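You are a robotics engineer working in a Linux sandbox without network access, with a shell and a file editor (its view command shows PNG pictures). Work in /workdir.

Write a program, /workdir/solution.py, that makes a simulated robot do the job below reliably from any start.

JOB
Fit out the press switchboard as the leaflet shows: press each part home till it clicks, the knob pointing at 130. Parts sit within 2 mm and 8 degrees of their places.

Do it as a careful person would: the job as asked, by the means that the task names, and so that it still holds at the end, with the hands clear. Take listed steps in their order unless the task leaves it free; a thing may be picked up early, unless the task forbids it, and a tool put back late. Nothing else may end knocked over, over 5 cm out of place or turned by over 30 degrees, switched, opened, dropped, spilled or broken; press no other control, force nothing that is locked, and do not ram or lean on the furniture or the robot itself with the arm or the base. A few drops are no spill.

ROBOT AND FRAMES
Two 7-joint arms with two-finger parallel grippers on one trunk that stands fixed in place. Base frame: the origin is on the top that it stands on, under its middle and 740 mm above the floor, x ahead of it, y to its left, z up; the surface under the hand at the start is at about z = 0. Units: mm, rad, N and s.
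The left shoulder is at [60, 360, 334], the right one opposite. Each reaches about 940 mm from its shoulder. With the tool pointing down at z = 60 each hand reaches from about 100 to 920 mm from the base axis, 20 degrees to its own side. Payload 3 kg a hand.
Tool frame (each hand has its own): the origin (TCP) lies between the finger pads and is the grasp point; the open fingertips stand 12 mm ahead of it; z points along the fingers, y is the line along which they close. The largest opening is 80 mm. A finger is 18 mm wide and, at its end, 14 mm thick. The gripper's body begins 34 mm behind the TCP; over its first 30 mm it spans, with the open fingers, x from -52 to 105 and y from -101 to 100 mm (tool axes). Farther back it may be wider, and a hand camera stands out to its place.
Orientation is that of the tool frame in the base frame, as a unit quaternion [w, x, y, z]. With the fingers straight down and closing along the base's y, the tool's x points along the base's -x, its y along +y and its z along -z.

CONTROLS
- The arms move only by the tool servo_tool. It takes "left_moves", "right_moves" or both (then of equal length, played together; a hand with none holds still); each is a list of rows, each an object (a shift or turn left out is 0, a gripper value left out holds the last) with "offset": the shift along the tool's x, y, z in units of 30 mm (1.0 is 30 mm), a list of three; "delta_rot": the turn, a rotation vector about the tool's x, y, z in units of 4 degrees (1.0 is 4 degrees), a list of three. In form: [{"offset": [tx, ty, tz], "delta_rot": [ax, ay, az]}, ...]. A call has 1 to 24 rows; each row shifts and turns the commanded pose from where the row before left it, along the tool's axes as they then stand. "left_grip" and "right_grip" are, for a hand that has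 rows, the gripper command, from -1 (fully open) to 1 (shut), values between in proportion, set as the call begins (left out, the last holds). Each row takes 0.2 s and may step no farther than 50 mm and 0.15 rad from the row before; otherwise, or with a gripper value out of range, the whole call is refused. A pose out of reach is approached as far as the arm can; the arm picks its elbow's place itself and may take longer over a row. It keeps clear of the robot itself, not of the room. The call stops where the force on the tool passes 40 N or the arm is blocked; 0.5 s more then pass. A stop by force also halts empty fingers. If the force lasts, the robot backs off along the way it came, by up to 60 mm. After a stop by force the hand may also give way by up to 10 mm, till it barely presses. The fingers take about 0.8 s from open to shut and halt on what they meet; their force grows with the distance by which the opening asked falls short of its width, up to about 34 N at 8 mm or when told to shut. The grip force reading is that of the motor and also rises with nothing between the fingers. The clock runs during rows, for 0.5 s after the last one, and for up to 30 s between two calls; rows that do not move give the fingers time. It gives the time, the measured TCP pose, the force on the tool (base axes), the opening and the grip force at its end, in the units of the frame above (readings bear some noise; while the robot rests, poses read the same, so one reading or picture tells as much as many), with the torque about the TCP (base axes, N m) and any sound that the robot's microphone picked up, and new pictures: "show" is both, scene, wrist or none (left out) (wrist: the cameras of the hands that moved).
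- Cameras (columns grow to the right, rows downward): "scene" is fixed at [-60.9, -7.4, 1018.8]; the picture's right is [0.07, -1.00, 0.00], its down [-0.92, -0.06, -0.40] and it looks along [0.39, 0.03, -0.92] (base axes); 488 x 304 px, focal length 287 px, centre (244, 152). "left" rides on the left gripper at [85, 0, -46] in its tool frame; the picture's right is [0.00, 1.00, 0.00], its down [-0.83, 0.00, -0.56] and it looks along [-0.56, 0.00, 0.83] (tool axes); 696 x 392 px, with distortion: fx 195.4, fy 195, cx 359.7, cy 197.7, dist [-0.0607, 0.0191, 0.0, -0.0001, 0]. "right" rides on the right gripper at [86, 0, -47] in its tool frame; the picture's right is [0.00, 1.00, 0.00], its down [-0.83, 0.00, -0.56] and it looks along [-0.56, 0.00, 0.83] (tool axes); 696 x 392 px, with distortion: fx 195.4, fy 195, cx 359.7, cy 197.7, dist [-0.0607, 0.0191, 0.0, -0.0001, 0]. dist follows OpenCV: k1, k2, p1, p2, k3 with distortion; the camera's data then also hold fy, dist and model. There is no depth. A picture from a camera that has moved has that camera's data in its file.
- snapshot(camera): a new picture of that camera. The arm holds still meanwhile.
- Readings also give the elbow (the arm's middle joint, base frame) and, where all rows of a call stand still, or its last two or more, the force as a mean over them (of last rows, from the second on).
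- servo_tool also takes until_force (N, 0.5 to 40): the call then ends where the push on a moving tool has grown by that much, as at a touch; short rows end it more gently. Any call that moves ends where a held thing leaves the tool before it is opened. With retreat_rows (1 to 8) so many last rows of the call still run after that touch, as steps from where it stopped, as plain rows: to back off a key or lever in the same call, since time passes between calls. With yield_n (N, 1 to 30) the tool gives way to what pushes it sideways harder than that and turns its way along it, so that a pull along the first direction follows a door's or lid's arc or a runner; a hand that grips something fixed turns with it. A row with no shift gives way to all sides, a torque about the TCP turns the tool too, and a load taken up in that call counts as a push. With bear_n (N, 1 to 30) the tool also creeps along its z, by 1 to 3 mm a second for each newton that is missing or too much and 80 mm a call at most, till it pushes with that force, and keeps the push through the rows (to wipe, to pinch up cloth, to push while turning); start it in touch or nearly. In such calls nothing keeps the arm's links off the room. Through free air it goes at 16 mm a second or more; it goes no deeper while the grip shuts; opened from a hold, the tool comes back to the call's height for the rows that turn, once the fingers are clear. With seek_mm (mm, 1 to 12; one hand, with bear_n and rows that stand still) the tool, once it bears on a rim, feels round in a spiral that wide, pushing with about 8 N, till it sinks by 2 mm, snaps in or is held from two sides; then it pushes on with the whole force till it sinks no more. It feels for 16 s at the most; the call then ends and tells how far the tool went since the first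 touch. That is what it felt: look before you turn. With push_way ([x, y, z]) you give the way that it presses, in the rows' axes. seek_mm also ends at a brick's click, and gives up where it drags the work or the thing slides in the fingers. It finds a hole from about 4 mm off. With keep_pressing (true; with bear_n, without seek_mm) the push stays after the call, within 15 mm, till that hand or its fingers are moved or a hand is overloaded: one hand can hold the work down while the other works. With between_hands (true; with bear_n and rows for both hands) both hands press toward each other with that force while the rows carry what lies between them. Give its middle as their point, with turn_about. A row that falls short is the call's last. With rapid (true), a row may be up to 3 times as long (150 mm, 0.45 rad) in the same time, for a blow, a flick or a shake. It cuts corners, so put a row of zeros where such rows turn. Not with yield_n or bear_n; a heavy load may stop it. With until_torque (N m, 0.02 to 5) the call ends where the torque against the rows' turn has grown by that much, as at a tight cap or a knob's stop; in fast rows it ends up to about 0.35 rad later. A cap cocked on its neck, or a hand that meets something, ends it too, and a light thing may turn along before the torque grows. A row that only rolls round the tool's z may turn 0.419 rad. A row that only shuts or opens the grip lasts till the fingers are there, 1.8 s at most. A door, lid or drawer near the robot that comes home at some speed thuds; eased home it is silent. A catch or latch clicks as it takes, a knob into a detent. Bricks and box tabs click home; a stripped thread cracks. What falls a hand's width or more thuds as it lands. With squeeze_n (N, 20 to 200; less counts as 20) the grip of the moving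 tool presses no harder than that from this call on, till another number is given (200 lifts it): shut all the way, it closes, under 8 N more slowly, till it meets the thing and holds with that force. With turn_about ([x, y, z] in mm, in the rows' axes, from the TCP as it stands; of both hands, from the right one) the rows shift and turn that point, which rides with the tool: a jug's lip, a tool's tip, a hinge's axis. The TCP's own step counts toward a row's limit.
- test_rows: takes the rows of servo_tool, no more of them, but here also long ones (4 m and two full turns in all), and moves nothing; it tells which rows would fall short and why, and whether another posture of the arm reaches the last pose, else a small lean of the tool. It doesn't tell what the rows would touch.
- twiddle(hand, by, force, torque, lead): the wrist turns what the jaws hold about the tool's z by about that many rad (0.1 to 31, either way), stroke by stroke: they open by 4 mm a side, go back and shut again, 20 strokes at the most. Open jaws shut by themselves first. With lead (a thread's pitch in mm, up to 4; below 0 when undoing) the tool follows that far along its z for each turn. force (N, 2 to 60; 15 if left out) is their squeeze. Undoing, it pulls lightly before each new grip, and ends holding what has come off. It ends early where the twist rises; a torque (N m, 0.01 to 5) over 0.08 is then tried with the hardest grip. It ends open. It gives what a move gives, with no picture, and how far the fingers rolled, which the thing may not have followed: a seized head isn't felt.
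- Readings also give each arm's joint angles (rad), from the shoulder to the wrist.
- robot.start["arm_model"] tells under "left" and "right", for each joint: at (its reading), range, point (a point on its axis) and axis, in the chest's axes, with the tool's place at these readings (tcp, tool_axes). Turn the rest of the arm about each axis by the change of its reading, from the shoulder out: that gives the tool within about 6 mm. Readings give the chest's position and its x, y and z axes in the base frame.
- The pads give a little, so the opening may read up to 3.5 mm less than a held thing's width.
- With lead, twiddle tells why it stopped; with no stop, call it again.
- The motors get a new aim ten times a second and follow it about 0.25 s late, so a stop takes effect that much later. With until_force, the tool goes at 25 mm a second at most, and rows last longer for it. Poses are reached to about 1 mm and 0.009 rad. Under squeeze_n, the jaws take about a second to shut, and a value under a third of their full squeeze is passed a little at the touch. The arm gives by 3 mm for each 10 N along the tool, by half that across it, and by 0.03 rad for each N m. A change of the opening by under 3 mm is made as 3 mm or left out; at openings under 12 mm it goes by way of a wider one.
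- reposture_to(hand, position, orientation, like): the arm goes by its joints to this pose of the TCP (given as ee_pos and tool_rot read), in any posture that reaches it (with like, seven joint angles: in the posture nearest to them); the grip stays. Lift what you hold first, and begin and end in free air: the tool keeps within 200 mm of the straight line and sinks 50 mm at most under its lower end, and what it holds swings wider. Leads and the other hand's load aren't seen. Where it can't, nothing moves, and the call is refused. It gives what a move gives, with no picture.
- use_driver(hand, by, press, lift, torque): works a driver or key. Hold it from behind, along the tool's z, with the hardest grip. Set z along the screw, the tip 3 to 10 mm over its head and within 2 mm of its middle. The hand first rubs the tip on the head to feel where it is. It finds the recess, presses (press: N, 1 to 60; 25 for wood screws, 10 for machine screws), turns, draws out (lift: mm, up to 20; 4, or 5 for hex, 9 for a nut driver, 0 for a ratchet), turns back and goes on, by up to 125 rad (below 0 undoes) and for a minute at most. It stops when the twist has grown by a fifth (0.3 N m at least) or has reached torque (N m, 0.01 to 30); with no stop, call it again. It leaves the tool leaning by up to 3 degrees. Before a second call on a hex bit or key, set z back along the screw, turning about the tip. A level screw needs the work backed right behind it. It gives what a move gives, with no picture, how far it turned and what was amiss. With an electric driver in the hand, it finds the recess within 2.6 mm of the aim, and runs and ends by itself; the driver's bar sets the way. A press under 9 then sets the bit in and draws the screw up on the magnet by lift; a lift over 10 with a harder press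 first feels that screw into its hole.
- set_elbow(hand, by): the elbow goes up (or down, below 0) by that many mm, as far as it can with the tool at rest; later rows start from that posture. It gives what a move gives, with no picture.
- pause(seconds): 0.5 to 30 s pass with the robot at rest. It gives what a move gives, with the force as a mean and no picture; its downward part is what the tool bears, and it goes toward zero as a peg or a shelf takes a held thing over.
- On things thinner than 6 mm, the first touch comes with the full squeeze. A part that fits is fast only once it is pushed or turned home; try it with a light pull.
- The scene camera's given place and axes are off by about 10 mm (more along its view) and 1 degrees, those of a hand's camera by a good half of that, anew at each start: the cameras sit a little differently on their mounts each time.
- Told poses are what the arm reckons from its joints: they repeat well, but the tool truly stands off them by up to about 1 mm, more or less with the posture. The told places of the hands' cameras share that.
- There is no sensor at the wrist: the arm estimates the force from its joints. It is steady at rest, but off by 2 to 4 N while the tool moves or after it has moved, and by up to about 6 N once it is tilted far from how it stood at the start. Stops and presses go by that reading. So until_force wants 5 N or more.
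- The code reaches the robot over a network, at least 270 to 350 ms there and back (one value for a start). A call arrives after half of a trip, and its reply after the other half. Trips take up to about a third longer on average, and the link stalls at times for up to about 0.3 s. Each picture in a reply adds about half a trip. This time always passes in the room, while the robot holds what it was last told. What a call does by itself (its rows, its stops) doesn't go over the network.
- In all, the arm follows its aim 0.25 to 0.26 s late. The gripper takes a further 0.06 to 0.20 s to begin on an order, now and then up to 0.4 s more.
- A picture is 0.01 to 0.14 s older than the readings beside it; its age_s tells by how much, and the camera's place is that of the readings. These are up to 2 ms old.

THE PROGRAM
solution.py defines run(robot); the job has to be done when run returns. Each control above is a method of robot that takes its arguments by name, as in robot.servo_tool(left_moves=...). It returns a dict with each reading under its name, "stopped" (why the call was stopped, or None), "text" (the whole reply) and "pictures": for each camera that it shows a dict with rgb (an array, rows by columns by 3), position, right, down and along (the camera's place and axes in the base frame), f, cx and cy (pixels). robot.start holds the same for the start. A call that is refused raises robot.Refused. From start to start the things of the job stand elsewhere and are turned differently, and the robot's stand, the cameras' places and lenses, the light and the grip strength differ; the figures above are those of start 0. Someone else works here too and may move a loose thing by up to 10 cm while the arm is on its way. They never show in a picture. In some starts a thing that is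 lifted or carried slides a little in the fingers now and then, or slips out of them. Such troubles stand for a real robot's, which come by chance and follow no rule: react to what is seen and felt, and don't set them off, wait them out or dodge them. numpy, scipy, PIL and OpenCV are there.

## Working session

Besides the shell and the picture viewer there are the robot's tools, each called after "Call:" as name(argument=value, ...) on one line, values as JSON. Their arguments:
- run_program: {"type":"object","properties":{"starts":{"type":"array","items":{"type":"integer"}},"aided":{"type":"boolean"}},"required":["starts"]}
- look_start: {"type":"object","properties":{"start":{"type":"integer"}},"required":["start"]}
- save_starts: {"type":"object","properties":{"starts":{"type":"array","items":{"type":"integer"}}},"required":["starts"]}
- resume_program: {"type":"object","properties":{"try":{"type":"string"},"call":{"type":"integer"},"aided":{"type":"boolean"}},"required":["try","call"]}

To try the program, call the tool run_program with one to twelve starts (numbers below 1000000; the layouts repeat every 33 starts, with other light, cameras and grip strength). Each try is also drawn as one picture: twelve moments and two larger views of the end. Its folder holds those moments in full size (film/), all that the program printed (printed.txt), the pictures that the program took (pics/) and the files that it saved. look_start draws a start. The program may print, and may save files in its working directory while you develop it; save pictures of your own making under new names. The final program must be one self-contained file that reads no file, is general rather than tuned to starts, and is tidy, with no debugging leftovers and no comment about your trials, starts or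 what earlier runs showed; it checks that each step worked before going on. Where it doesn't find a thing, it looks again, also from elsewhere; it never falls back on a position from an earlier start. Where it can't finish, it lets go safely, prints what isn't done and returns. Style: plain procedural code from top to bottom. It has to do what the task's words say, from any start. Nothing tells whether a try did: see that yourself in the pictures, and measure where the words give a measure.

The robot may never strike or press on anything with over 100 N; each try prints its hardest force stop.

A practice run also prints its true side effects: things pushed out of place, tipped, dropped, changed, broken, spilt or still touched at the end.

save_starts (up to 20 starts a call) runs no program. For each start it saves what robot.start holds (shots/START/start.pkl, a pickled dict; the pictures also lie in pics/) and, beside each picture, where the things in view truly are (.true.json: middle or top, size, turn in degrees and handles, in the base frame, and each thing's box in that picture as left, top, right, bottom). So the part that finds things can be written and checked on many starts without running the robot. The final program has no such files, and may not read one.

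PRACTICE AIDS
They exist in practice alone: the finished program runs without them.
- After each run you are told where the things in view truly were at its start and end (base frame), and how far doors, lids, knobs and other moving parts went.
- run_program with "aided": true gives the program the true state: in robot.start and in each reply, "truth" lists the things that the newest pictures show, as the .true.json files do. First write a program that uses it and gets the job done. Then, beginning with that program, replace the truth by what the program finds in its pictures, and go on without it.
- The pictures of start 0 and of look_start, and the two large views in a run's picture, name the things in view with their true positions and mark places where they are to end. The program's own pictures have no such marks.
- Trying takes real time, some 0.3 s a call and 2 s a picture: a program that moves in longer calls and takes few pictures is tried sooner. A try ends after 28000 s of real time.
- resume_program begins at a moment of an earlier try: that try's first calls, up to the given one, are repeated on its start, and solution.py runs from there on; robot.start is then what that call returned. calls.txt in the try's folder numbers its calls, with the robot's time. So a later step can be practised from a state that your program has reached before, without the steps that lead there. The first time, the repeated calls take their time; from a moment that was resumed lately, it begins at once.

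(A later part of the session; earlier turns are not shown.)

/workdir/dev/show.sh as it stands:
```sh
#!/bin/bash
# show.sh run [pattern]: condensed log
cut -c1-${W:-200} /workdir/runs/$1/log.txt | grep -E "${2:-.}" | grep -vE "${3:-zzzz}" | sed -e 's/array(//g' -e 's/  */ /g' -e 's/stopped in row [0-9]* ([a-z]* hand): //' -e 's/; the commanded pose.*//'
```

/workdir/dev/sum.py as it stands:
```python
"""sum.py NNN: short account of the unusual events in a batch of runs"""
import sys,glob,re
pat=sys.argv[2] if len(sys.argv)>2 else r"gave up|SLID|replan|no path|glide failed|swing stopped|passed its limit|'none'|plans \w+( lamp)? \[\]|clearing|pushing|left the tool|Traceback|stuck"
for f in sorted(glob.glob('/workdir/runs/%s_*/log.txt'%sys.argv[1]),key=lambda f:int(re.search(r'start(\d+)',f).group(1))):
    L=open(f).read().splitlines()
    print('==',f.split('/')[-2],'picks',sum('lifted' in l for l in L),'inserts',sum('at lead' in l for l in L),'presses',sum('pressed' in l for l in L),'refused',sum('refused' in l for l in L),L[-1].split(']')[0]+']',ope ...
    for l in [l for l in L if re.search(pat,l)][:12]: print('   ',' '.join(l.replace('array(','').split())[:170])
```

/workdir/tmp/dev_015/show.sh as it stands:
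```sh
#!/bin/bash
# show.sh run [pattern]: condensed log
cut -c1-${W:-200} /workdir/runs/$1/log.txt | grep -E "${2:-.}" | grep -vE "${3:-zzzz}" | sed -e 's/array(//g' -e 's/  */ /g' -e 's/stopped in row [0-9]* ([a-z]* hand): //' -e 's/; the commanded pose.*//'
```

Call:
run_program(starts=[18,22,23,24,25,26,27,28,29,30,31,32], aided=true)

```text
start 18: the program ran to its end; ended at 1292 s after 630 calls; force stops 4, the hardest at 40 N; side effects: none; picture: runs/019_start18/film.png
truly, at the start (base frame, mm): fuse carrier middle [356.0, 270.0, 24.0], turned -53.0 degrees; fuse carrier middle [209.0, 67.0, 19.0], turned -124.0 degrees; heater relay middle [234.0, 170.0, 27.0], turned 165.0 degrees; press timer middle [313.0, 410.0, 34.0], turned 134.0 degrees; red pilot lamp middle [302.0, -342.0, 11.0], turned -151.0 degrees; green pilot lamp middle [307.0, -257.0, 23.0], turned 144.0 degrees; heat knob middle [253.0, -288.0, 22.0], turned -161.0 degrees; terminal cover middle [456.0, -98.0, 23.0], turned 160.0 degrees; switchboard leaflet middle [619.0, -120.0, 133.0], turned -90.0 degrees; blue work shorts middle [626.0, 420.0, 33.0], its own corners (two of the hem, then the upper outer ends) [[573.0, 428.0, 1.0], [578.0, 311.0, 1.0], [687.0, 297.0, 3.0], [714.0, 446.0, 3.0]], the middle of its top edge [642.0, 342.0, 1.0], 18% lying open; press switchboard middle [365.0, 80.0, 41.0], turned -90.0 degrees; electrical parts board middle [365.0, 80.0, 13.0], turned -90.0 degrees
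truly, at the end (base frame, mm): fuse carrier middle [406.0, 192.0, 74.0], turned 90.0 degrees; fuse carrier middle [406.0, 142.0, 74.0], turned 90.0 degrees; heater relay middle [410.0, 70.0, 82.0], turned -90.0 degrees; press timer middle [410.0, -12.0, 89.0], turned -90.0 degrees; red pilot lamp middle [317.0, 192.0, 70.0], turned -46.0 degrees; green pilot lamp middle [317.0, 142.0, 70.0], turned -166.0 degrees; heat knob middle [313.0, 70.0, 65.0], turned -90.0 degrees; terminal cover middle [313.0, -12.0, 63.0], turned -90.0 degrees
All parts have clicked home.

start 22: the program ran to its end; ended at 2142 s after 1085 calls; force stops 1, the hardest at 40 N; side effects: none; picture: runs/019_start22/film.png
truly, at the start (base frame, mm): fuse carrier middle [459.0, 28.0, 12.0], turned 81.0 degrees; fuse carrier middle [272.0, -33.0, 24.0], turned -48.0 degrees; heater relay middle [450.0, -115.0, 27.0], turned -140.0 degrees; press timer middle [224.0, -347.0, 34.0], turned 177.0 degrees; red pilot lamp middle [204.0, -558.0, 16.0], turned 175.0 degrees; green pilot lamp middle [198.0, -620.0, 11.0], turned 158.0 degrees; heat knob middle [205.0, -715.0, 16.0], turned 84.0 degrees; terminal cover middle [430.0, -645.0, 23.0], turned -126.0 degrees; blue work shorts middle [626.0, -30.0, 33.0], its own corners (two of the hem, then the upper outer ends) [[574.0, -22.0, 1.0], [579.0, -139.0, 1.0], [687.0, -153.0, 3.0], [714.0, -4.0, 3.0]], the middle of its top edge [642.0, -108.0, 1.0], 18% lying open; press switchboard middle [365.0, -370.0, 41.0], turned -90.0 degrees; green tray middle [380.0, 292.0, 20.0], turned -90.0 degrees; electrical parts board middle [365.0, -370.0, 13.0], turned -90.0 degrees
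truly, at the end (base frame, mm): fuse carrier middle [406.0, -258.0, 74.0], turned 90.0 degrees; fuse carrier middle [406.0, -308.0, 74.0], turned 90.0 degrees; heater relay middle [410.0, -380.0, 82.0], turned -90.0 degrees; press timer middle [412.0, -462.0, 89.0], turned -90.0 degrees; red pilot lamp middle [317.0, -258.0, 70.0], turned 92.0 degrees; green pilot lamp middle [317.0, -308.0, 70.0], turned -20.0 degrees; heat knob middle [313.0, -380.0, 65.0], turned -91.0 degrees; terminal cover middle [314.0, -462.0, 63.0], turned -91.0 degrees; wooden stacking cup middle [310.0, 640.0, 17.0], turned -90.0 degrees
All parts have clicked home.

start 23: the program ran to its end; ended at 1085 s after 515 calls; force stops 1, the hardest at 40 N; side effects: none; picture: runs/019_start23/film.png
truly, at the start (base frame, mm): fuse carrier middle [273.0, -120.0, 24.0], turned -150.0 degrees; fuse carrier middle [418.0, -269.0, 24.0], turned 176.0 degrees; heater relay middle [200.0, -169.0, 27.0], turned 116.0 degrees; press timer middle [190.0, -304.0, 34.0], turned 161.0 degrees; red pilot lamp middle [249.0, -772.0, 23.0], turned 75.0 degrees; green pilot lamp middle [156.0, -674.0, 11.0], turned 13.0 degrees; heat knob middle [186.0, -810.0, 22.0], turned 87.0 degrees; terminal cover middle [400.0, -672.0, 23.0], turned 9.0 degrees; blue work shorts middle [576.0, -131.0, 33.0], its own corners (two of the hem, then the upper outer ends) [[524.0, -122.0, 1.0], [529.0, -239.0, 1.0], [637.0, -253.0, 3.0], [664.0, -104.0, 3.0]], the middle of its top edge [592.0, -209.0, 1.0], 18% lying open
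truly, at the end (base frame, mm): fuse carrier middle [356.0, -408.0, 74.0], turned 90.0 degrees; fuse carrier middle [356.0, -358.0, 74.0], turned 90.0 degrees; heater relay middle [361.0, -480.0, 82.0], turned -90.0 degrees; press timer middle [361.0, -562.0, 89.0], turned -90.0 degrees; red pilot lamp middle [268.0, -358.0, 70.0], turned 76.0 degrees; green pilot lamp middle [268.0, -408.0, 70.0], turned -97.0 degrees; heat knob middle [264.0, -480.0, 65.0], turned -90.0 degrees; terminal cover middle [264.0, -562.0, 63.0], turned 90.0 degrees; pressed foil bowl middle [254.0, 791.0, 17.0], turned -90.0 degrees
All parts have clicked home.

start 24: the program ran to its end; ended at 1100 s after 507 calls; force stops 2, the hardest at 40 N; side effects: none; picture: runs/019_start24/film.png
truly, at the start (base frame, mm): fuse carrier middle [186.0, 126.0, 19.0], turned -149.0 degrees; fuse carrier middle [472.0, 308.0, 24.0], turned 4.0 degrees; heater relay middle [329.0, 343.0, 27.0], turned 70.0 degrees; press timer middle [400.0, 383.0, 28.0], turned 90.0 degrees; red pilot lamp middle [267.0, -207.0, 23.0], turned 132.0 degrees; green pilot lamp middle [214.0, -401.0, 11.0], turned 179.0 degrees; heat knob middle [240.0, -263.0, 22.0], turned 14.0 degrees; terminal cover middle [386.0, -202.0, 23.0], turned 14.0 degrees; switchboard leaflet middle [618.0, -225.0, 133.0], turned -92.0 degrees; blue work shorts middle [626.0, 319.0, 33.0], its own corners (two of the hem, then the upper outer ends) [[574.0, 328.0, 1.0], [579.0, 211.0, 1.0], [687.0, 197.0, 3.0], [714.0, 346.0, 3.0]], the middle of its top edge [642.0, 241.0, 1.0], 18% lying open; press switchboard middle [365.0, -20.0, 41.0], turned -90.0 degrees; electrical parts board middle [365.0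, -20.0, 13.0], turned -90.0 degrees
truly, at the end (base frame, mm): fuse carrier middle [405.0, 42.0, 74.0], turned -90.0 degrees; fuse carrier middle [405.0, 92.0, 74.0], turned 90.0 degrees; heater relay middle [410.0, -30.0, 82.0], turned -90.0 degrees; press timer middle [410.0, -112.0, 89.0], turned -90.0 degrees; red pilot lamp middle [317.0, 92.0, 70.0], turned -112.0 degrees; green pilot lamp middle [317.0, 42.0, 70.0], turned 175.0 degrees; heat knob middle [313.0, -30.0, 65.0], turned -90.0 degrees; terminal cover middle [313.0, -112.0, 63.0], turned -90.0 degrees
All parts have clicked home.

start 25: the program ran to its end; ended at 336 s after 164 calls; force stops 1, the hardest at 40 N; side effects: none; picture: runs/019_start25/film.png
truly, at the start (base frame, mm): fuse carrier middle [361.0, 172.0, 24.0], turned 14.0 degrees; fuse carrier middle [183.0, 89.0, 12.0], turned 170.0 degrees; heater relay middle [377.0, 284.0, 27.0], turned -132.0 degrees; press timer middle [212.0, 257.0, 31.0], turned -180.0 degrees; red pilot lamp middle [264.0, -229.0, 23.0], turned -120.0 degrees; green pilot lamp middle [212.0, -325.0, 11.0], turned -11.0 degrees; heat knob middle [276.0, -325.0, 22.0], turned -72.0 degrees; terminal cover middle [357.0, -285.0, 23.0], turned -39.0 degrees; switchboard leaflet middle [630.0, -230.0, 133.0], turned -89.0 degrees; blue work shorts middle [626.0, 320.0, 33.0], its own corners (two of the hem, then the upper outer ends) [[573.0, 328.0, 1.0], [578.0, 211.0, 1.0], [687.0, 197.0, 3.0], [714.0, 346.0, 3.0]], the middle of its top edge [642.0, 242.0, 1.0], 18% lying open; press switchboard middle [365.0, -20.0, 41.0], turned -90.0 degrees; electrical parts board middle [365.0, -20.0, 13.0], turned -90.0 degrees
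truly, at the end (base frame, mm): fuse carrier middle [361.0, 172.0, 24.0], turned 14.0 degrees; fuse carrier middle [406.0, 42.0, 74.0], turned -90.0 degrees; heater relay middle [377.0, 284.0, 27.0], turned -126.0 degrees; press timer middle [212.0, 257.0, 31.0], turned -180.0 degrees; red pilot lamp middle [264.0, -229.0, 23.0], turned -120.0 degrees; green pilot lamp middle [212.0, -325.0, 11.0], turned -11.0 degrees; heat knob middle [276.0, -325.0, 22.0], turned -72.0 degrees; terminal cover middle [357.0, -285.0, 23.0], turned -39.0 degrees
Not done: fuse, relay, timer, red lamp, green lamp, knob, cover

start 26: the program ran to its end; ended at 1193 s after 558 calls; force stops 0; side effects: none; picture: runs/019_start26/film.png
truly, at the start (base frame, mm): fuse carrier middle [449.0, 256.0, 24.0], turned -90.0 degrees; fuse carrier middle [292.0, 436.0, 24.0], turned 60.0 degrees; heater relay middle [385.0, 377.0, 27.0], turned 110.0 degrees; press timer middle [219.0, 180.0, 33.0], turned -180.0 degrees; red pilot lamp middle [240.0, -261.0, 23.0], turned -162.0 degrees; green pilot lamp middle [199.0, -107.0, 15.0], turned -157.0 degrees; heat knob middle [204.0, -206.0, 10.0], turned -75.0 degrees; terminal cover middle [370.0, -126.0, 23.0], turned -30.0 degrees; switchboard leaflet middle [623.0, -128.0, 133.0], turned -92.0 degrees; blue work shorts middle [626.0, 419.0, 33.0], its own corners (two of the hem, then the upper outer ends) [[574.0, 428.0, 1.0], [579.0, 311.0, 1.0], [687.0, 297.0, 3.0], [714.0, 446.0, 3.0]], the middle of its top edge [642.0, 341.0, 1.0], 18% lying open; press switchboard middle [365.0, 80.0, 41.0], turned -90.0 degrees; electrical parts board middle [365.0, 80.0, 13.0], turned -90.0 degrees
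truly, at the end (base frame, mm): fuse carrier middle [406.0, 193.0, 74.0], turned 90.0 degrees; fuse carrier middle [406.0, 143.0, 74.0], turned 90.0 degrees; heater relay middle [411.0, 70.0, 82.0], turned -90.0 degrees; press timer middle [411.0, -13.0, 89.0], turned -90.0 degrees; red pilot lamp middle [318.0, 193.0, 70.0], turned -143.0 degrees; green pilot lamp middle [318.0, 143.0, 70.0], turned 25.0 degrees; heat knob middle [314.0, 71.0, 65.0], turned -88.0 degrees; terminal cover middle [314.0, -11.0, 63.0], turned -90.0 degrees
All parts have clicked home.

start 27: the program ran to its end; ended at 1064 s after 497 calls; force stops 2, the hardest at 40 N; side effects: none; picture: runs/019_start27/film.png
truly, at the start (base frame, mm): fuse carrier middle [462.0, 349.0, 24.0], turned 161.0 degrees; fuse carrier middle [244.0, 231.0, 24.0], turned -97.0 degrees; heater relay middle [432.0, 237.0, 27.0], turned 158.0 degrees; press timer middle [203.0, 154.0, 29.0], turned -180.0 degrees; red pilot lamp middle [233.0, -192.0, 23.0], turned -151.0 degrees; green pilot lamp middle [212.0, -339.0, 11.0], turned -8.0 degrees; heat knob middle [285.0, -390.0, 22.0], turned -25.0 degrees; terminal cover middle [362.0, -208.0, 23.0], turned -10.0 degrees; switchboard leaflet middle [625.0, -214.0, 133.0], turned -89.0 degrees; blue work shorts middle [626.0, 319.0, 33.0], its own corners (two of the hem, then the upper outer ends) [[574.0, 328.0, 1.0], [579.0, 211.0, 1.0], [687.0, 197.0, 3.0], [714.0, 346.0, 3.0]], the middle of its top edge [642.0, 241.0, 1.0], 18% lying open; press switchboard middle [365.0, -20.0, 41.0], turned -90.0 degrees; electrical parts board middle [365.0, -20.0, 13.0], turned -90.0 degrees
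truly, at the end (base frame, mm): fuse carrier middle [406.0, 42.0, 74.0], turned 90.0 degrees; fuse carrier middle [406.0, 92.0, 74.0], turned 90.0 degrees; heater relay middle [410.0, -30.0, 82.0], turned -90.0 degrees; press timer middle [410.0, -112.0, 89.0], turned -90.0 degrees; red pilot lamp middle [317.0, 92.0, 70.0], turned 179.0 degrees; green pilot lamp middle [317.0, 42.0, 70.0], turned -12.0 degrees; heat knob middle [313.0, -30.0, 65.0], turned -89.0 degrees; terminal cover middle [313.0, -112.0, 63.0], turned 90.0 degrees
All parts have clicked home.

start 28: the program ran to its end; ended at 358 s after 181 calls; force stops 1, the hardest at 40 N; side effects: none; picture: runs/019_start28/film.png
truly, at the start (base frame, mm): fuse carrier middle [138.0, -218.0, 12.0], turned 177.0 degrees; fuse carrier middle [275.0, -27.0, 24.0], turned 12.0 degrees; heater relay middle [211.0, -17.0, 27.0], turned 157.0 degrees; press timer middle [262.0, -135.0, 49.0], turned 43.0 degrees; red pilot lamp middle [149.0, -641.0, 15.0], turned -137.0 degrees; green pilot lamp middle [138.0, -730.0, 11.0], turned 129.0 degrees; heat knob middle [220.0, -585.0, 22.0], turned 55.0 degrees; terminal cover middle [317.0, -638.0, 23.0], turned 126.0 degrees; blue work shorts middle [576.0, -31.0, 33.0], its own corners (two of the hem, then the upper outer ends) [[524.0, -22.0, 1.0], [529.0, -139.0, 1.0], [637.0, -153.0, 3.0], [664.0, -4.0, 3.0]], the middle of its top edge [592.0, -109.0, 1.0], 18% lying open
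truly, at the end (base frame, mm): fuse carrier middle [138.0, -218.0, 12.0], turned 177.0 degrees; fuse carrier middle [356.0, -308.0, 74.0], turned 90.0 degrees; heater relay middle [211.0, -17.0, 27.0], turned 158.0 degrees; press timer middle [262.0, -135.0, 49.0], turned 43.0 degrees; red pilot lamp middle [149.0, -641.0, 15.0], turned -137.0 degrees; green pilot lamp middle [138.0, -730.0, 11.0], turned 129.0 degrees; heat knob middle [220.0, -585.0, 22.0], turned 54.0 degrees; terminal cover middle [317.0, -638.0, 23.0], turned 126.0 degrees; wooden stacking cup middle [260.0, 640.0, 17.0], turned -90.0 degrees
Not done: fuse, relay, timer, red lamp, green lamp, knob, cover

start 29: the program ran to its end; ended at 1131 s after 546 calls; force stops 1, the hardest at 40 N; side effects: none; picture: runs/019_start29/film.png
truly, at the start (base frame, mm): fuse carrier middle [478.0, 303.0, 24.0], turned -180.0 degrees; fuse carrier middle [211.0, 274.0, 14.0], turned 177.0 degrees; heater relay middle [211.0, 144.0, 23.0], turned 180.0 degrees; press timer middle [355.0, 444.0, 34.0], turned 90.0 degrees; red pilot lamp middle [255.0, -340.0, 11.0], turned 135.0 degrees; green pilot lamp middle [236.0, -134.0, 23.0], turned -41.0 degrees; heat knob middle [244.0, -197.0, 22.0], turned 30.0 degrees; terminal cover middle [458.0, -156.0, 23.0], turned 167.0 degrees; switchboard leaflet middle [627.0, -93.0, 133.0], turned -90.0 degrees; blue work shorts middle [626.0, 419.0, 33.0], its own corners (two of the hem, then the upper outer ends) [[574.0, 428.0, 1.0], [579.0, 311.0, 1.0], [687.0, 297.0, 3.0], [714.0, 446.0, 3.0]], the middle of its top edge [642.0, 341.0, 1.0], 18% lying open; press switchboard middle [365.0, 80.0, 41.0], turned -90.0 degrees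; electrical parts board middle [365.0, 80.0, 13.0], turned -90.0 degrees
truly, at the end (base frame, mm): fuse carrier middle [406.0, 192.0, 74.0], turned -90.0 degrees; fuse carrier middle [406.0, 142.0, 74.0], turned 90.0 degrees; heater relay middle [410.0, 70.0, 82.0], turned -90.0 degrees; press timer middle [410.0, -12.0, 89.0], turned -90.0 degrees; red pilot lamp middle [317.0, 192.0, 70.0], turned 50.0 degrees; green pilot lamp middle [317.0, 142.0, 70.0], turned 168.0 degrees; heat knob middle [313.0, 70.0, 65.0], turned -90.0 degrees; terminal cover middle [313.0, -12.0, 63.0], turned -90.0 degrees
All parts have clicked home.

start 30: the program ran to its end; ended at 362 s after 170 calls; force stops 3, the hardest at 40 N; side effects: none; picture: runs/019_start30/film.png
truly, at the start (base frame, mm): fuse carrier middle [303.0, -225.0, 24.0], turned -90.0 degrees; fuse carrier middle [212.0, -383.0, 20.0], turned -133.0 degrees; heater relay middle [291.0, -129.0, 27.0], turned -19.0 degrees; press timer middle [375.0, -119.0, 34.0], turned 117.0 degrees; red pilot lamp middle [185.0, -749.0, 11.0], turned 173.0 degrees; green pilot lamp middle [244.0, -660.0, 23.0], turned 126.0 degrees; heat knob middle [253.0, -775.0, 22.0], turned 50.0 degrees; terminal cover middle [454.0, -686.0, 23.0], turned -24.0 degrees; blue work shorts middle [626.0, -130.0, 33.0], its own corners (two of the hem, then the upper outer ends) [[574.0, -122.0, 1.0], [579.0, -239.0, 1.0], [687.0, -253.0, 3.0], [714.0, -104.0, 3.0]], the middle of its top edge [643.0, -208.0, 1.0], 18% lying open; press switchboard middle [365.0, -470.0, 41.0], turned -90.0 degrees; electrical parts board middle [365.0, -470.0, 13.0], turned -90.0 degrees
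truly, at the end (base frame, mm): fuse carrier middle [492.0, -466.0, 74.0], turned 89.0 degrees; fuse carrier middle [220.0, -393.0, 12.0], turned -101.0 degrees; heater relay middle [323.0, -152.0, 27.0], turned -6.0 degrees; press timer middle [405.0, -139.0, 34.0], turned 8.0 degrees; red pilot lamp middle [185.0, -749.0, 11.0], turned 173.0 degrees; green pilot lamp middle [195.0, -723.0, 11.0], turned 70.0 degrees; heat knob middle [285.0, -796.0, 22.0], turned 49.0 degrees; terminal cover middle [487.0, -708.0, 23.0], turned -24.0 degrees
Not done: fuse, relay, timer, red lamp, green lamp, knob, cover

start 31: the program ran to its end; ended at 1151 s after 554 calls; force stops 2, the hardest at 40 N; side effects: none; picture: runs/019_start31/film.png
truly, at the start (base frame, mm): fuse carrier middle [201.0, 140.0, 14.0], turned 142.0 degrees; fuse carrier middle [234.0, 263.0, 24.0], turned -68.0 degrees; heater relay middle [232.0, 327.0, 27.0], turned -165.0 degrees; press timer middle [377.0, 394.0, 34.0], turned 133.0 degrees; red pilot lamp middle [191.0, -56.0, 11.0], turned -122.0 degrees; green pilot lamp middle [231.0, -113.0, 23.0], turned 88.0 degrees; heat knob middle [253.0, -327.0, 10.0], turned -109.0 degrees; terminal cover middle [383.0, -121.0, 23.0], turned 65.0 degrees; switchboard leaflet middle [619.0, -107.0, 133.0], turned -90.0 degrees; press switchboard middle [365.0, 80.0, 41.0], turned -90.0 degrees; blue work shorts middle [626.0, 420.0, 33.0], its own corners (two of the hem, then the upper outer ends) [[573.0, 428.0, 1.0], [578.0, 311.0, 1.0], [687.0, 297.0, 3.0], [714.0, 446.0, 3.0]], the middle of its top edge [642.0, 342.0, 1.0], 18% lying open; electrical parts board middle [365.0, 80.0, 13.0], turned -90.0 degrees
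truly, at the end (base frame, mm): fuse carrier middle [405.0, 142.0, 74.0], turned -90.0 degrees; fuse carrier middle [405.0, 192.0, 74.0], turned 90.0 degrees; heater relay middle [411.0, 70.0, 82.0], turned -90.0 degrees; press timer middle [410.0, -12.0, 89.0], turned -90.0 degrees; red pilot lamp middle [317.0, 192.0, 70.0], turned -16.0 degrees; green pilot lamp middle [317.0, 142.0, 70.0], turned 177.0 degrees; heat knob middle [313.0, 70.0, 65.0], turned -88.0 degrees; terminal cover middle [313.0, -12.0, 63.0], turned -90.0 degrees
All parts have clicked home.

start 32: the program ran to its end; ended at 871 s after 416 calls; force stops 4, the hardest at 46 N; side effects: none; picture: runs/019_start32/film.png
truly, at the start (base frame, mm): fuse carrier middle [337.0, -13.0, 14.0], turned 112.0 degrees; fuse carrier middle [234.0, -111.0, 24.0], turned -86.0 degrees; heater relay middle [322.0, -245.0, 27.0], turned 168.0 degrees; press timer middle [173.0, -171.0, 34.0], turned 171.0 degrees; red pilot lamp middle [180.0, -576.0, 23.0], turned 173.0 degrees; green pilot lamp middle [213.0, -711.0, 23.0], turned 116.0 degrees; heat knob middle [263.0, -783.0, 22.0], turned -104.0 degrees; terminal cover middle [300.0, -630.0, 23.0], turned -144.0 degrees; blue work shorts middle [576.0, -81.0, 33.0], its own corners (two of the hem, then the upper outer ends) [[524.0, -72.0, 1.0], [529.0, -189.0, 1.0], [637.0, -203.0, 3.0], [664.0, -54.0, 3.0]], the middle of its top edge [592.0, -159.0, 1.0], 18% lying open
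truly, at the end (base frame, mm): fuse carrier middle [356.0, -358.0, 74.0], turned 90.0 degrees; fuse carrier middle [356.0, -308.0, 74.0], turned 90.0 degrees; heater relay middle [360.0, -430.0, 82.0], turned -90.0 degrees; press timer middle [360.0, -512.0, 89.0], turned -90.0 degrees; red pilot lamp middle [267.0, -308.0, 70.0], turned 32.0 degrees; green pilot lamp middle [267.0, -358.0, 70.0], turned -33.0 degrees; heat knob middle [263.0, -430.0, 65.0], turned -90.0 degrees; terminal cover middle [263.0, -512.0, 63.0], turned -90.0 degrees; wooden stacking cup middle [260.0, 590.0, 17.0], turned -90.0 degrees
All parts have clicked home.
```

```bash
cd /workdir; python dev/sum.py 019
```

```text
== 019_start18 picks 15 inserts 8 presses 7 refused 6 [1282|96|v98] All parts have clicked home.
    [303|29|v43] in hand 0.12 -66 SLID
    [303|30|v43] replan left w44 cost 9.9 b42>b26 az-0 lay [-228. -100. 12.] [-0. -1. -0.] THEN left w44 cost 6.3 b42>c64 az90
    [606|49|v64] at pick [ 0.2 -0.6 1.1] [ 0.2 -0.1 0.3] stopped in row 5 (left hand): the force on the tool passed its limit at 40 N (the readings are from after the stop); 
    [1282|96|v98] pressed [ 0.1 -0.2 1.6] [ 0.2 -0. 0.1] ['snap'] stopped in row 4 (left hand): the force on the tool passed its limit at 40 N (the readings are from after th
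== 019_start22 picks 25 inserts 17 presses 6 refused 69 [2131|164|v161] All parts have clicked home.
    [616|53|v56] gave up timer 19.8 False [ 232.5 -353.2 139.2] ['snap'] stopped in row 5 (right hand): the held thing left the tool; the commanded pose is now the measured o
    [738|68|v67] glide failed left None [21.1 24.4 27.7] [ 2.3 -2.8 3.5]
    [742|68|v67] glide failed left None [20. -0. 26.9] [-2.8 0.2 1.5]
    [745|68|v67] glide failed left None [18.2 1.2 24. ] [-2.5 0.2 1.5]
    [870|81|v73] pressed [ 0.3 -0.8 1.6] [ 0. 0.4 -0. ] [] stopped in row 5 (right hand): the force on the tool passed its limit at 40 N (the readings are from after the stop
    [1209|107|v93] glide failed left None [ 2.1 37.9 21.2] [ 4.4 -1.5 -0.1]
    [1210|107|v93] glide failed left None [10.9 13.4 26.6] [ 0.2 -1.8 0.7]
    [1212|107|v93] glide failed left None [10.9 13.4 26.5] [ 0.2 -1.8 0.7]
    [1216|107|v93] glide failed left None [ 3.1 15.1 16.4] [ 0.8 -1.7 6.5]
    [1223|107|v93] glide failed left None [ 8.6 2.1 12.6] [-1.4 0.7 1.3]
    [1227|107|v93] glide failed left None [3.5 2.5 6.7] [-0.7 0.5 0.7]
    [1237|107|v93] glide failed left None [ 5.4 -0.9 8.9] [-1. 0.5 -3.7]
== 019_start23 picks 15 inserts 8 presses 7 refused 0 [1074|75|v81] All parts have clicked home.
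    [435|33|v48] pressed [ 0.9 -0.3 0.4] [-0.3 -0.1 0.1] ['snap'] stopped in row 5 (right hand): the force on the tool passed its limit at 40 N (the readings are from after t
== 019_start24 picks 14 inserts 8 presses 7 refused 1 [1090|99|v79] All parts have clicked home.
    [349|51|v43] clearing timer left w44 cost 2.5 c18>b56 az-30 lay [-220. 100. 11.] [-0. -0. -1.] THEN right w44 cost 0.5 c8>c8 az-1
    [390|51|v44] gave up timer 0.0 False [401. 371.2 118. ] ['snap'] stopped in row 5 (left hand): the held thing left the tool; the commanded pose is now the measured one
    [408|66|v47] clearing timer left w44 cost 2.8 c17>b56 az-30 lay [-220. 100. 11.] [-0. -0. -1.] THEN right w44 cost 0.5 c8>c8 az-1
    [965|92|v73] pressed [-0.1 -0.4 0.3] [0. 0. 0.2] ['snap'] stopped in row 5 (right hand): the force on the tool passed its limit at 40 N (the readings are from after the s
    [1029|97|v77] pressed [-0.3 -0.1 0.2] [ 0.1 -0. -0.3] ['snap'] stopped in row 4 (left hand): the force on the tool passed its limit at 40 N (the readings are from after t
== 019_start25 picks 2 inserts 2 presses 1 refused 1 [329|26|v44] Not done: fuse, relay, timer, red lamp, green lamp, knob, cover
    [168|15|v33] glide failed left None [2.7 1.6 0.2] [-0. -0.4 -3.9]
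    [191|22|v37] plans fuse ['none', 'right w60 cost 6.7 b14>b14 az-120 lay [-64. 334. 25.] [-0. -1. 0.3] THEN left w44 cost 4.3 b50>c56 az90']
    [258|25|v41] plans fuse ['none', 'left w44 cost 4.1 b54>c52 az90']
    [328|26|v44] pressed [-0.1 -0.5 0.5] [0.2 0. 0. ] ['snap'] stopped in row 5 (left hand): the force on the tool passed its limit at 40 N (the readings are from after the s
    [329|26|v44] plans fuse ['none']
== 019_start26 picks 13 inserts 10 presses 8 refused 5 [1182|80|v80] All parts have clicked home.
    [102|9|v17] glide failed left stopped in row 2 (left hand): the arm was blocked (arm near the robot's body); the commanded pose is now the measured one [36.9 27.3 6.5] [ 
    [448|29|v46] replan left w44 cost 5.4 b50>b50 az60 lay [-64. 334. 25.] [-0. -1. 0.3] THEN left w44 cost 4.3 b50>c56 az90
    [640|40|v53] glide failed left stopped in row 12 (left hand): the arm was blocked (arm near the robot's body); the commanded pose is now the measured one [7.5 3.8 4.7] [ 
    [652|40|v53] glide failed left stopped in row 12 (left hand): the arm was blocked (arm near the robot's body); the commanded pose is now the measured one [4. 2.7 2.6] [ 1
    [663|40|v53] glide failed left stopped in row 11 (left hand): the arm was blocked (arm near the robot's body); the commanded pose is now the measured one [10. 9.8 9. ] [ 
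== 019_start27 picks 12 inserts 9 presses 7 refused 7 [1052|75|v80] All parts have clicked home.
    [156|15|v31] glide failed left None [5.8 3.1 2.1] [ 0.3 -0.9 -1.6]
    [841|63|v69] pressed [0.2 0.1 0.4] [0.3 0. 0.1] ['snap'] stopped in row 4 (right hand): the force on the tool passed its limit at 40 N (the readings are from after the st
    [966|72|v77] pressed [ 0.1 -0. -0.2] [ 0.1 0.1 -0.1] ['snap'] stopped in row 4 (right hand): the force on the tool passed its limit at 40 N (the readings are from after t
== 019_start28 picks 2 inserts 1 presses 1 refused 0 [349|28|v48] Not done: fuse, relay, timer, red lamp, green lamp, knob, cover
    [205|22|v37] plans fuse ['right w44 cost 4.8 b42>c64 az90', 'none']
    [242|23|v39] in hand 0.10 -88 SLID
    [242|23|v39] gave up fuse 0.0 False [ 355.4 -299. 135.4] [] None
    [288|26|v46] plans fuse ['right w44 cost 4.9 b42>c64 az90', 'none']
    [347|27|v48] pressed [-0.1 -0.8 -0.5] [-0.2 0.2 0.1] ['snap'] stopped in row 5 (right hand): the force on the tool passed its limit at 40 N (the readings are from after t
    [349|28|v48] plans fuse ['none']
== 019_start29 picks 14 inserts 9 presses 6 refused 1 [1120|83|v96] All parts have clicked home.
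    [605|47|v57] pressed [-0.4 -0.1 2.4] [ 0. 0.1 -0.2] [] stopped in row 5 (left hand): the force on the tool passed its limit at 40 N (the readings are from after the stop)
== 019_start30 picks 2 inserts 1 presses 1 refused 0 [355|37|v47] Not done: fuse, relay, timer, red lamp, green lamp, knob, cover
    [317|30|v43] pressed [ 1.1 -0.5 -0.4] [ 0.1 0. -0.2] ['snap'] stopped in row 5 (right hand): the force on the tool passed its limit at 40 N (the readings are from after t
    [337|37|v44] swing stopped right [-0.4 -0. 0. 2.7 -0.8 0.7 -0.6] [-0.805, 0.169, 0.049, 2.909, -2.231, -0.079, -1.541] stopped (right hand): the force on the tool passed 
    [341|37|v44] swing stopped right [-0.3 -0.1 -0.2 2.8 -1. 0.6 -1.1] [-0.714, 0.147, -0.049, 2.915, -2.196, -0.068, -1.602] stopped (right hand): the force on the tool pass
    [355|37|v47] plans fuse ['none']
== 019_start31 picks 12 inserts 8 presses 6 refused 6 [1140|91|v91] All parts have clicked home.
    [283|24|v39] pressed [ 1.8 -1.1 0.2] [0.1 0.1 0.1] ['snap'] stopped in row 5 (left hand): the force on the tool passed its limit at 40 N (the readings are from after the 
    [638|59|v67] pressed [-0.1 -0.5 1.5] [ 0.2 0.1 -0.1] ['snap'] stopped in row 5 (left hand): the force on the tool passed its limit at 40 N (the readings are from after th
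    [686|63|v68] glide failed left None [ 6.8 -12.4 7. ] [-4. -2. -2.5]
    [882|73|v76] glide failed left stopped in row 4 (left hand): the arm was blocked (arm near the robot's body); the commanded pose is now the measured one [ 1.3 -10.1 8.8] 
    [886|73|v76] glide failed left stopped in row 5 (left hand): the arm was blocked (arm near the robot's body); the commanded pose is now the measured one [ 0.1 -11.3 -9.6]
    [890|73|v76] glide failed left stopped in row 10 (left hand): the arm was blocked (arm near the robot's body); the commanded pose is now the measured one [ 0.3 -4.4 -3.5]
    [891|75|v76] replan left w21 cost 8.0 c14>c11 az-19 lay [-203. -200. 11.] [ 1. 0. -0.] THEN left w21 cost 5.0 b34>c60 az-148
== 019_start32 picks 11 inserts 8 presses 7 refused 1 [863|57|v65] All parts have clicked home.
    [62|3|v8] glide failed left None [15.7 0.1 32.1] [-4.4 5.6 -3.6]
    [271|23|v38] pressed [ 0.3 -0.5 -0.3] [0. 0.2 0. ] ['snap'] stopped in row 16 (right hand): the force on the tool passed its limit at 40 N (the readings are from after th
    [390|27|v44] pressed [ 0.8 -0.6 -0.9] [-0.1 0. 0.2] ['snap'] stopped in row 4 (right hand): the force on the tool passed its limit at 40 N (the readings are from after th
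    [740|51|v60] pressed [0.3 0. 0.2] [0.1 0.6 0.1] ['snap'] stopped in row 5 (right hand): the force on the tool passed its limit at 46 N (the readings are from after the st
    [805|55|v63] pressed [ 0.8 -0.2 -0.5] [-0.1 0.2 -0. ] ['snap'] stopped in row 5 (right hand): the force on the tool passed its limit at 42 N (the readings are from after 
```

```bash
cd /workdir; W=260 dev/show.sh 019_start30 . "still|sightings" | tail -14; echo; W=260 dev/show.sh 019_start22 . "still|sightings|refused|glide" | sed -n '/plans timer/,$p' | head -70 | cut -c1-190
```

```text
[275|30|v42] gripped 43.3 44.0 [0.8, 0.4, 3.0]
[277|30|v42] lifted [ 0.4 0.1 14.1] [ 0.1 -0.1 0. ] None [0.3, 0.2, 0.1]
[279|30|v42] carry True [[204.0, -130.0, 170.0], [245.0, -149.0, 170.0], [284.0, -175.0, 170.0], [320.0, -207.0, 170.0], [351.0, -247.0, 170.0], [376.0, -292.0, 170.0], [395.0, -343.0, 170.0], [405.0, -398.0, 135.0]]
[293|30|v43] in hand 0.31 11 
[293|30|v43] board 0.30 [-0.3 0.1 0.1] [-0. 0. -0.]
[297|30|v43] at lead [-0.6 0.5 -0.5] [-0. -0.1 0. ] None
[305|30|v43] pushed [-0.7 1.4 1. ] [-1.7 -1.2 0.3] [] it sank and bears again, or is held from two sides
[317|30|v43] pressed [ 1.1 -0.5 -0.4] [ 0.1 0. -0.2] ['snap'] the force on the tool passed its limit at 40 N (the readings are from after the stop)
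[319|32|v43] plans fuse ['right w26 cost 16.0 b13>c16 az60 lay [-247. -196. 12.] [-0. -1. -0.] THEN right w44 cost 5.0 b50>c56 az90']
[336|36|v44] at pick [0.2 0.1 6.4] [0.2 0.2 0.2] None [0.0, 0.6, 0.4]
[337|37|v44] swing stopped right [-0.4 -0. 0. 2.7 -0.8 0.7 -0.6] [-0.805, 0.169, 0.049, 2.909, -2.231, -0.079, -1.541] stopped (right hand): the force on the tool passed its limit at 40 N (the readings are from after the stop)
[341|37|v44] swing stopped right [-0.3 -0.1 -0.2 2.8 -1. 0.6 -1.1] [-0.714, 0.147, -0.049, 2.915, -2.196, -0.068, -1.602] stopped (right hand): the force on the tool passed its limit at 40 N (the readings are from after the stop)
[355|37|v47] measured fuse right 0.50 ([-145.3, 76.3, 11.2]), [-0. , -1. , 0.3]), [141])
[355|37|v47] plans fuse ['none']

[586|48|v55] plans timer ['right w67 cost 11.2 b35>b36 az-150 lay [ -32. -300. 34.] [-0. 1. -0.] THEN right w44 cost 1.8 b50>c40 az-90']
[610|53|v56] at pick [ 0.1 -0.9 -0.3] [ 0.1 0. -0. ] None [0.9, 2.0, 0.4]
[613|53|v56] gripped 66.5 67.0 [0.5, 0.8, 0.6]
[614|53|v56] lifted [-0.6 -0.7 13.4] [ 0.1 0. -0. ] None [-0.2, -0.5, -1.4]
[616|53|v56] gave up timer 19.8 False [ 232.5 -353.2 139.2] ['snap'] the held thing left the tool
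[645|55|v59] measured timer left 0.23 ([-124. , 2.9, 33.5]), [0. , 0.1, 1. ]), [-69, -81, -86, -88, -118, -128, -133, -142])
[658|55|v60] measured timer left 0.24 ([-124.1, 4.2, 32.1]), [-0., 0., 1.]), [-74, -75, -77, -84, -125, -134, -137, -156])
[693|57|v67] measured timer right 0.51 ([-126.3, -5.7, 33.4]), [-0., 1., 0.]), [256, 154, 135, 108, 96, 82, 62, 0])
[693|62|v67] plans timer ['left w67 cost 12.0 c16>c16 az-60 lay [-240. 309. 22.] [-0. 1. -0.] THEN right w44 cost 2.4 b46>c44 az-90']
[745|73|v67] plans timer ['right w67 cost 11.4 b28>b28 az180 lay [-240. -297. 22.] [-0. 1. -0.] THEN right w44 cost 1.6 b50>c40 az-90']
[773|78|v68] at pick [-0.7 -0.2 0.1] [ 0.1 -0.1 -0.2] None [2.9, 1.1, 1.5]
[776|78|v68] gripped 66.5 67.0 [0.1, -0.2, 1.2]
[777|78|v68] lifted [-0.6 -0.4 14.2] [ 0.1 -0.1 0. ] None [1.2, -0.4, -2.2]
[779|78|v68] carry True [[291.0, -446.0, 155.0], [301.0, -533.0, 155.0], [269.0, -617.0, 155.0], [199.0, -673.0, 155.0], [111.0, -690.0, 129.0]]
[793|78|v68] laid [0.2 0.1 0.2] [-0. -0.1 0.1] None
[818|79|v71] measured timer right 0.50 ([-241.2, -320.3, 21.3]), [0., 1., 0.]), [289, 220, 192, 191, 171, 165, 103, 90])
[818|80|v71] plans timer ['right w44 cost 1.6 b50>c40 az-90']
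[831|80|v72] at pick [-0.1 -0.4 0. ] [ 0.1 0.1 -0.2] None [1.2, -0.2, -0.7]
[834|80|v72] gripped 43.7 44.0 [0.6, -0.6, -0.3]
[835|80|v72] lifted [ 0.2 0.2 14.1] [ 0. -0. -0.1] None [0.3, -1.6, -1.2]
[837|80|v72] carry True [[185.0, -691.0, 166.0], [245.0, -665.0, 166.0], [299.0, -627.0, 166.0], [345.0, -581.0, 166.0], [383.0, -526.0, 166.0], [410.0, -465.0, 151.0]]
[846|80|v73] in hand 0.40 55 
[846|81|v73] board 0.61 [-0.1 -0.2 0.1] [-0.1 0. 0. ]
[850|81|v73] at lead [-0.1 -0.2 -0.1] [ 0. -0.2 -0. ] None
[858|81|v73] pushed [ 2. -0.5 1.8] [ 0.6 1.4 -0.2] [] it sank and bears again, or is held from two sides
[870|81|v73] pressed [ 0.3 -0.8 1.6] [ 0. 0.4 -0. ] [] the force on the tool passed its limit at 40 N (the readings are from after the stop)
[872|89|v73] plans red lamp ['right w21 cost 7.3 c19>b26 az-150 lay [-103. 338. 23.] [ 1. -0. 0.1] THEN right w21 cost 3.7 c26>b68 az90']
[894|89|v74] at pick [-0.5 0.1 0. ] [-0.1 0.1 0.2] None [0.3, 0.3, 1.2]
[896|89|v74] gripped 20.5 21.4 [0.5, 0.1, 1.3]
[897|89|v74] lifted [ 0. -0. 14.1] [-0.1 0.1 0.2] None [1.4, -0.3, 0.3]
[899|89|v74] carry True [[269.0, -517.0, 176.0], [330.0, -447.0, 176.0], [367.0, -354.0, 176.0], [373.0, -246.0, 176.0], [340.0, -133.0, 176.0], [268.0, -29.0, 116.0]]
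[916|89|v74] laid [-0.2 -0.1 1.3] [ 0.2 -0. 0. ] the force on the tool changed by as much as was asked
[934|90|v77] measured red lamp right 0.60 ([-102.5, 339.1, 22.6]), [ 1. , -0.1, 0.1]), [139])
[934|91|v77] plans red lamp ['right w21 cost 3.7 c30>b64 az83']
[943|91|v78] at pick [0.3 0.2 0.2] [-0.2 -0.2 -0.1] None [1.4, 0.4, 0.1]
[946|91|v78] gripped 20.1 21.4 [1.2, 0.3, 0.1]
[947|91|v78] lifted [ 0.2 -1.1 14.5] [-0.2 -0.2 -0.1] None [0.8, -0.2, 1.9]
[949|91|v78] carry True [[322.0, -30.0, 141.0], [359.0, -52.0, 141.0], [379.0, -92.0, 141.0], [376.0, -144.0, 141.0], [353.0, -201.0, 141.0], [318.0, -252.0, 126.0]]
[958|91|v79] in hand 0.51 27 
[958|91|v79] board 0.59 [ 0.3 -0. 0.1] [-0. -0. -0.1]
[962|91|v79] at lead [ 0.2 0.5 -0.3] [-0. 0.1 0. ] None
[966|91|v79] pushed [0.7 2. 3.3] [-0.5 -0.2 -0.1] ['snap'] it sank and bears again, or is held from two sides
[969|94|v79] plans green lamp ['right w29 cost 7.6 b26>b26 az127 lay [-97. 342. 23.] [0.9 0.5 0.1] THEN left w21 cost 4.5 b50>c44 az119']
[983|94|v80] at pick [ 0.3 0.7 -0.1] [-0.3 0.1 0.3] None [-0.3, 1.4, 1.4]
[985|94|v80] gripped 28.1 29.0 [0.7, -1.3, 0.1]
[986|94|v80] lifted [ 0. 0.2 13.8] [ 0.1 0.1 -0.1] None [0.9, -0.1, 1.1]
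[988|94|v80] carry True [[275.0, -577.0, 178.0], [341.0, -509.0, 178.0], [385.0, -422.0, 178.0], [402.0, -321.0, 178.0], [388.0, -216.0, 178.0], [342.0, -116.0, 178.0], [265.0, -31.0, 118.0]
[1005|94|v80] laid [-0. -0.1 3.2] [ 0.1 -0. -0. ] the force on the tool changed by as much as was asked
[1023|95|v83] measured green lamp right 0.57 ([-100.5, 340.3, 22.6]), [0.9, 0.4, 0.1]), [121])
[1023|96|v83] plans green lamp ['left w21 cost 4.2 b54>c40 az115']
[1043|96|v84] at pick [ 0.1 -0.1 -0.2] [-0. 0.1 0.1] None [3.3, 0.0, -0.5]
[1044|96|v84] gripped 19.8 21.4 [3.2, -0.1, -0.1]
[1045|96|v84] lifted [-0.5 -0.4 14.2] [-0. 0.1 0.1] None [2.7, 0.3, -1.2]
[1047|96|v84] carry True [[265.0, -78.0, 187.0], [277.0, -126.0, 187.0], [289.0, -179.0, 187.0], [302.0, -238.0, 187.0], [314.0, -303.0, 127.0]]
[1055|96|v85] in hand 0.58 50 
[1055|96|v85] board 0.49 [ 0.9 -0.4 -0.2] [-0. 0. -0.2]
[1059|96|v85] at lead [ 0.7 -0.6 -0.3] [0.1 0.1 0.4] None
[1065|96|v85] pushed [-0.2 -1.4 1.8] [ 0.3 0.2 -0. ] [] it sank and bears again, or is held from two sides
[1080|96|v85] pressed [ 0.6 -0.9 1.4] [-0.3 -0.1 0. ] ['snap'] None
[1082|102|v85] plans knob ['right w32 cost 6.4 b58>c32 az133 lay [-140. -440. 0.] [-0. -0. -1.] THEN right w32 cost 2.1 b20>b20 az-0']
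[1105|102|v86] at pick [ 0.2 -0.1 0.1] [ 0.1 -0.2 0.1] None [1.3, 0.0, 2.0]
[1107|102|v86] gripped 30.4 32.0 [0.8, 0.4, 1.9]
[1108|102|v86] lifted [ 0.1 0.6 13.9] [ 0.1 -0.2 0.1] None [0.8, -0.1, 0.7]
[1110|103|v86] carry True [[201.0, -728.0, 170.0], [204.0, -742.0, 170.0], [208.0, -757.0, 170.0], [211.0, -772.0, 170.0], [215.0, -788.0, 170.0], [218.0, -804.0, 101.0]]
[1125|103|v86] laid [ 0.2 -0.5 0.6] [-0.1 0.1 -0.3] None
[1146|104|v90] measured knob right 0.43 ([-139.6, -441.5, 10.8]), [-0., 0., -1.]), [147, 47, 46, 44, -46, -60, -67, -83])
[1146|106|v90] plans knob ['right w32 cost 2.0 b20>b20 az1']
[1160|106|v91] at pick [0.2 0.2 0.3] [-0.2 -0.1 -0.1] None [2.0, 0.9, 1.1]
[1163|106|v91] gripped 31.2 32.0 [1.9, 0.8, 1.2]
[1164|106|v91] lifted [-0.2 -0.2 14.4] [-0.2 -0.1 -0.1] None [-0.5, 0.7, 1.2]
```

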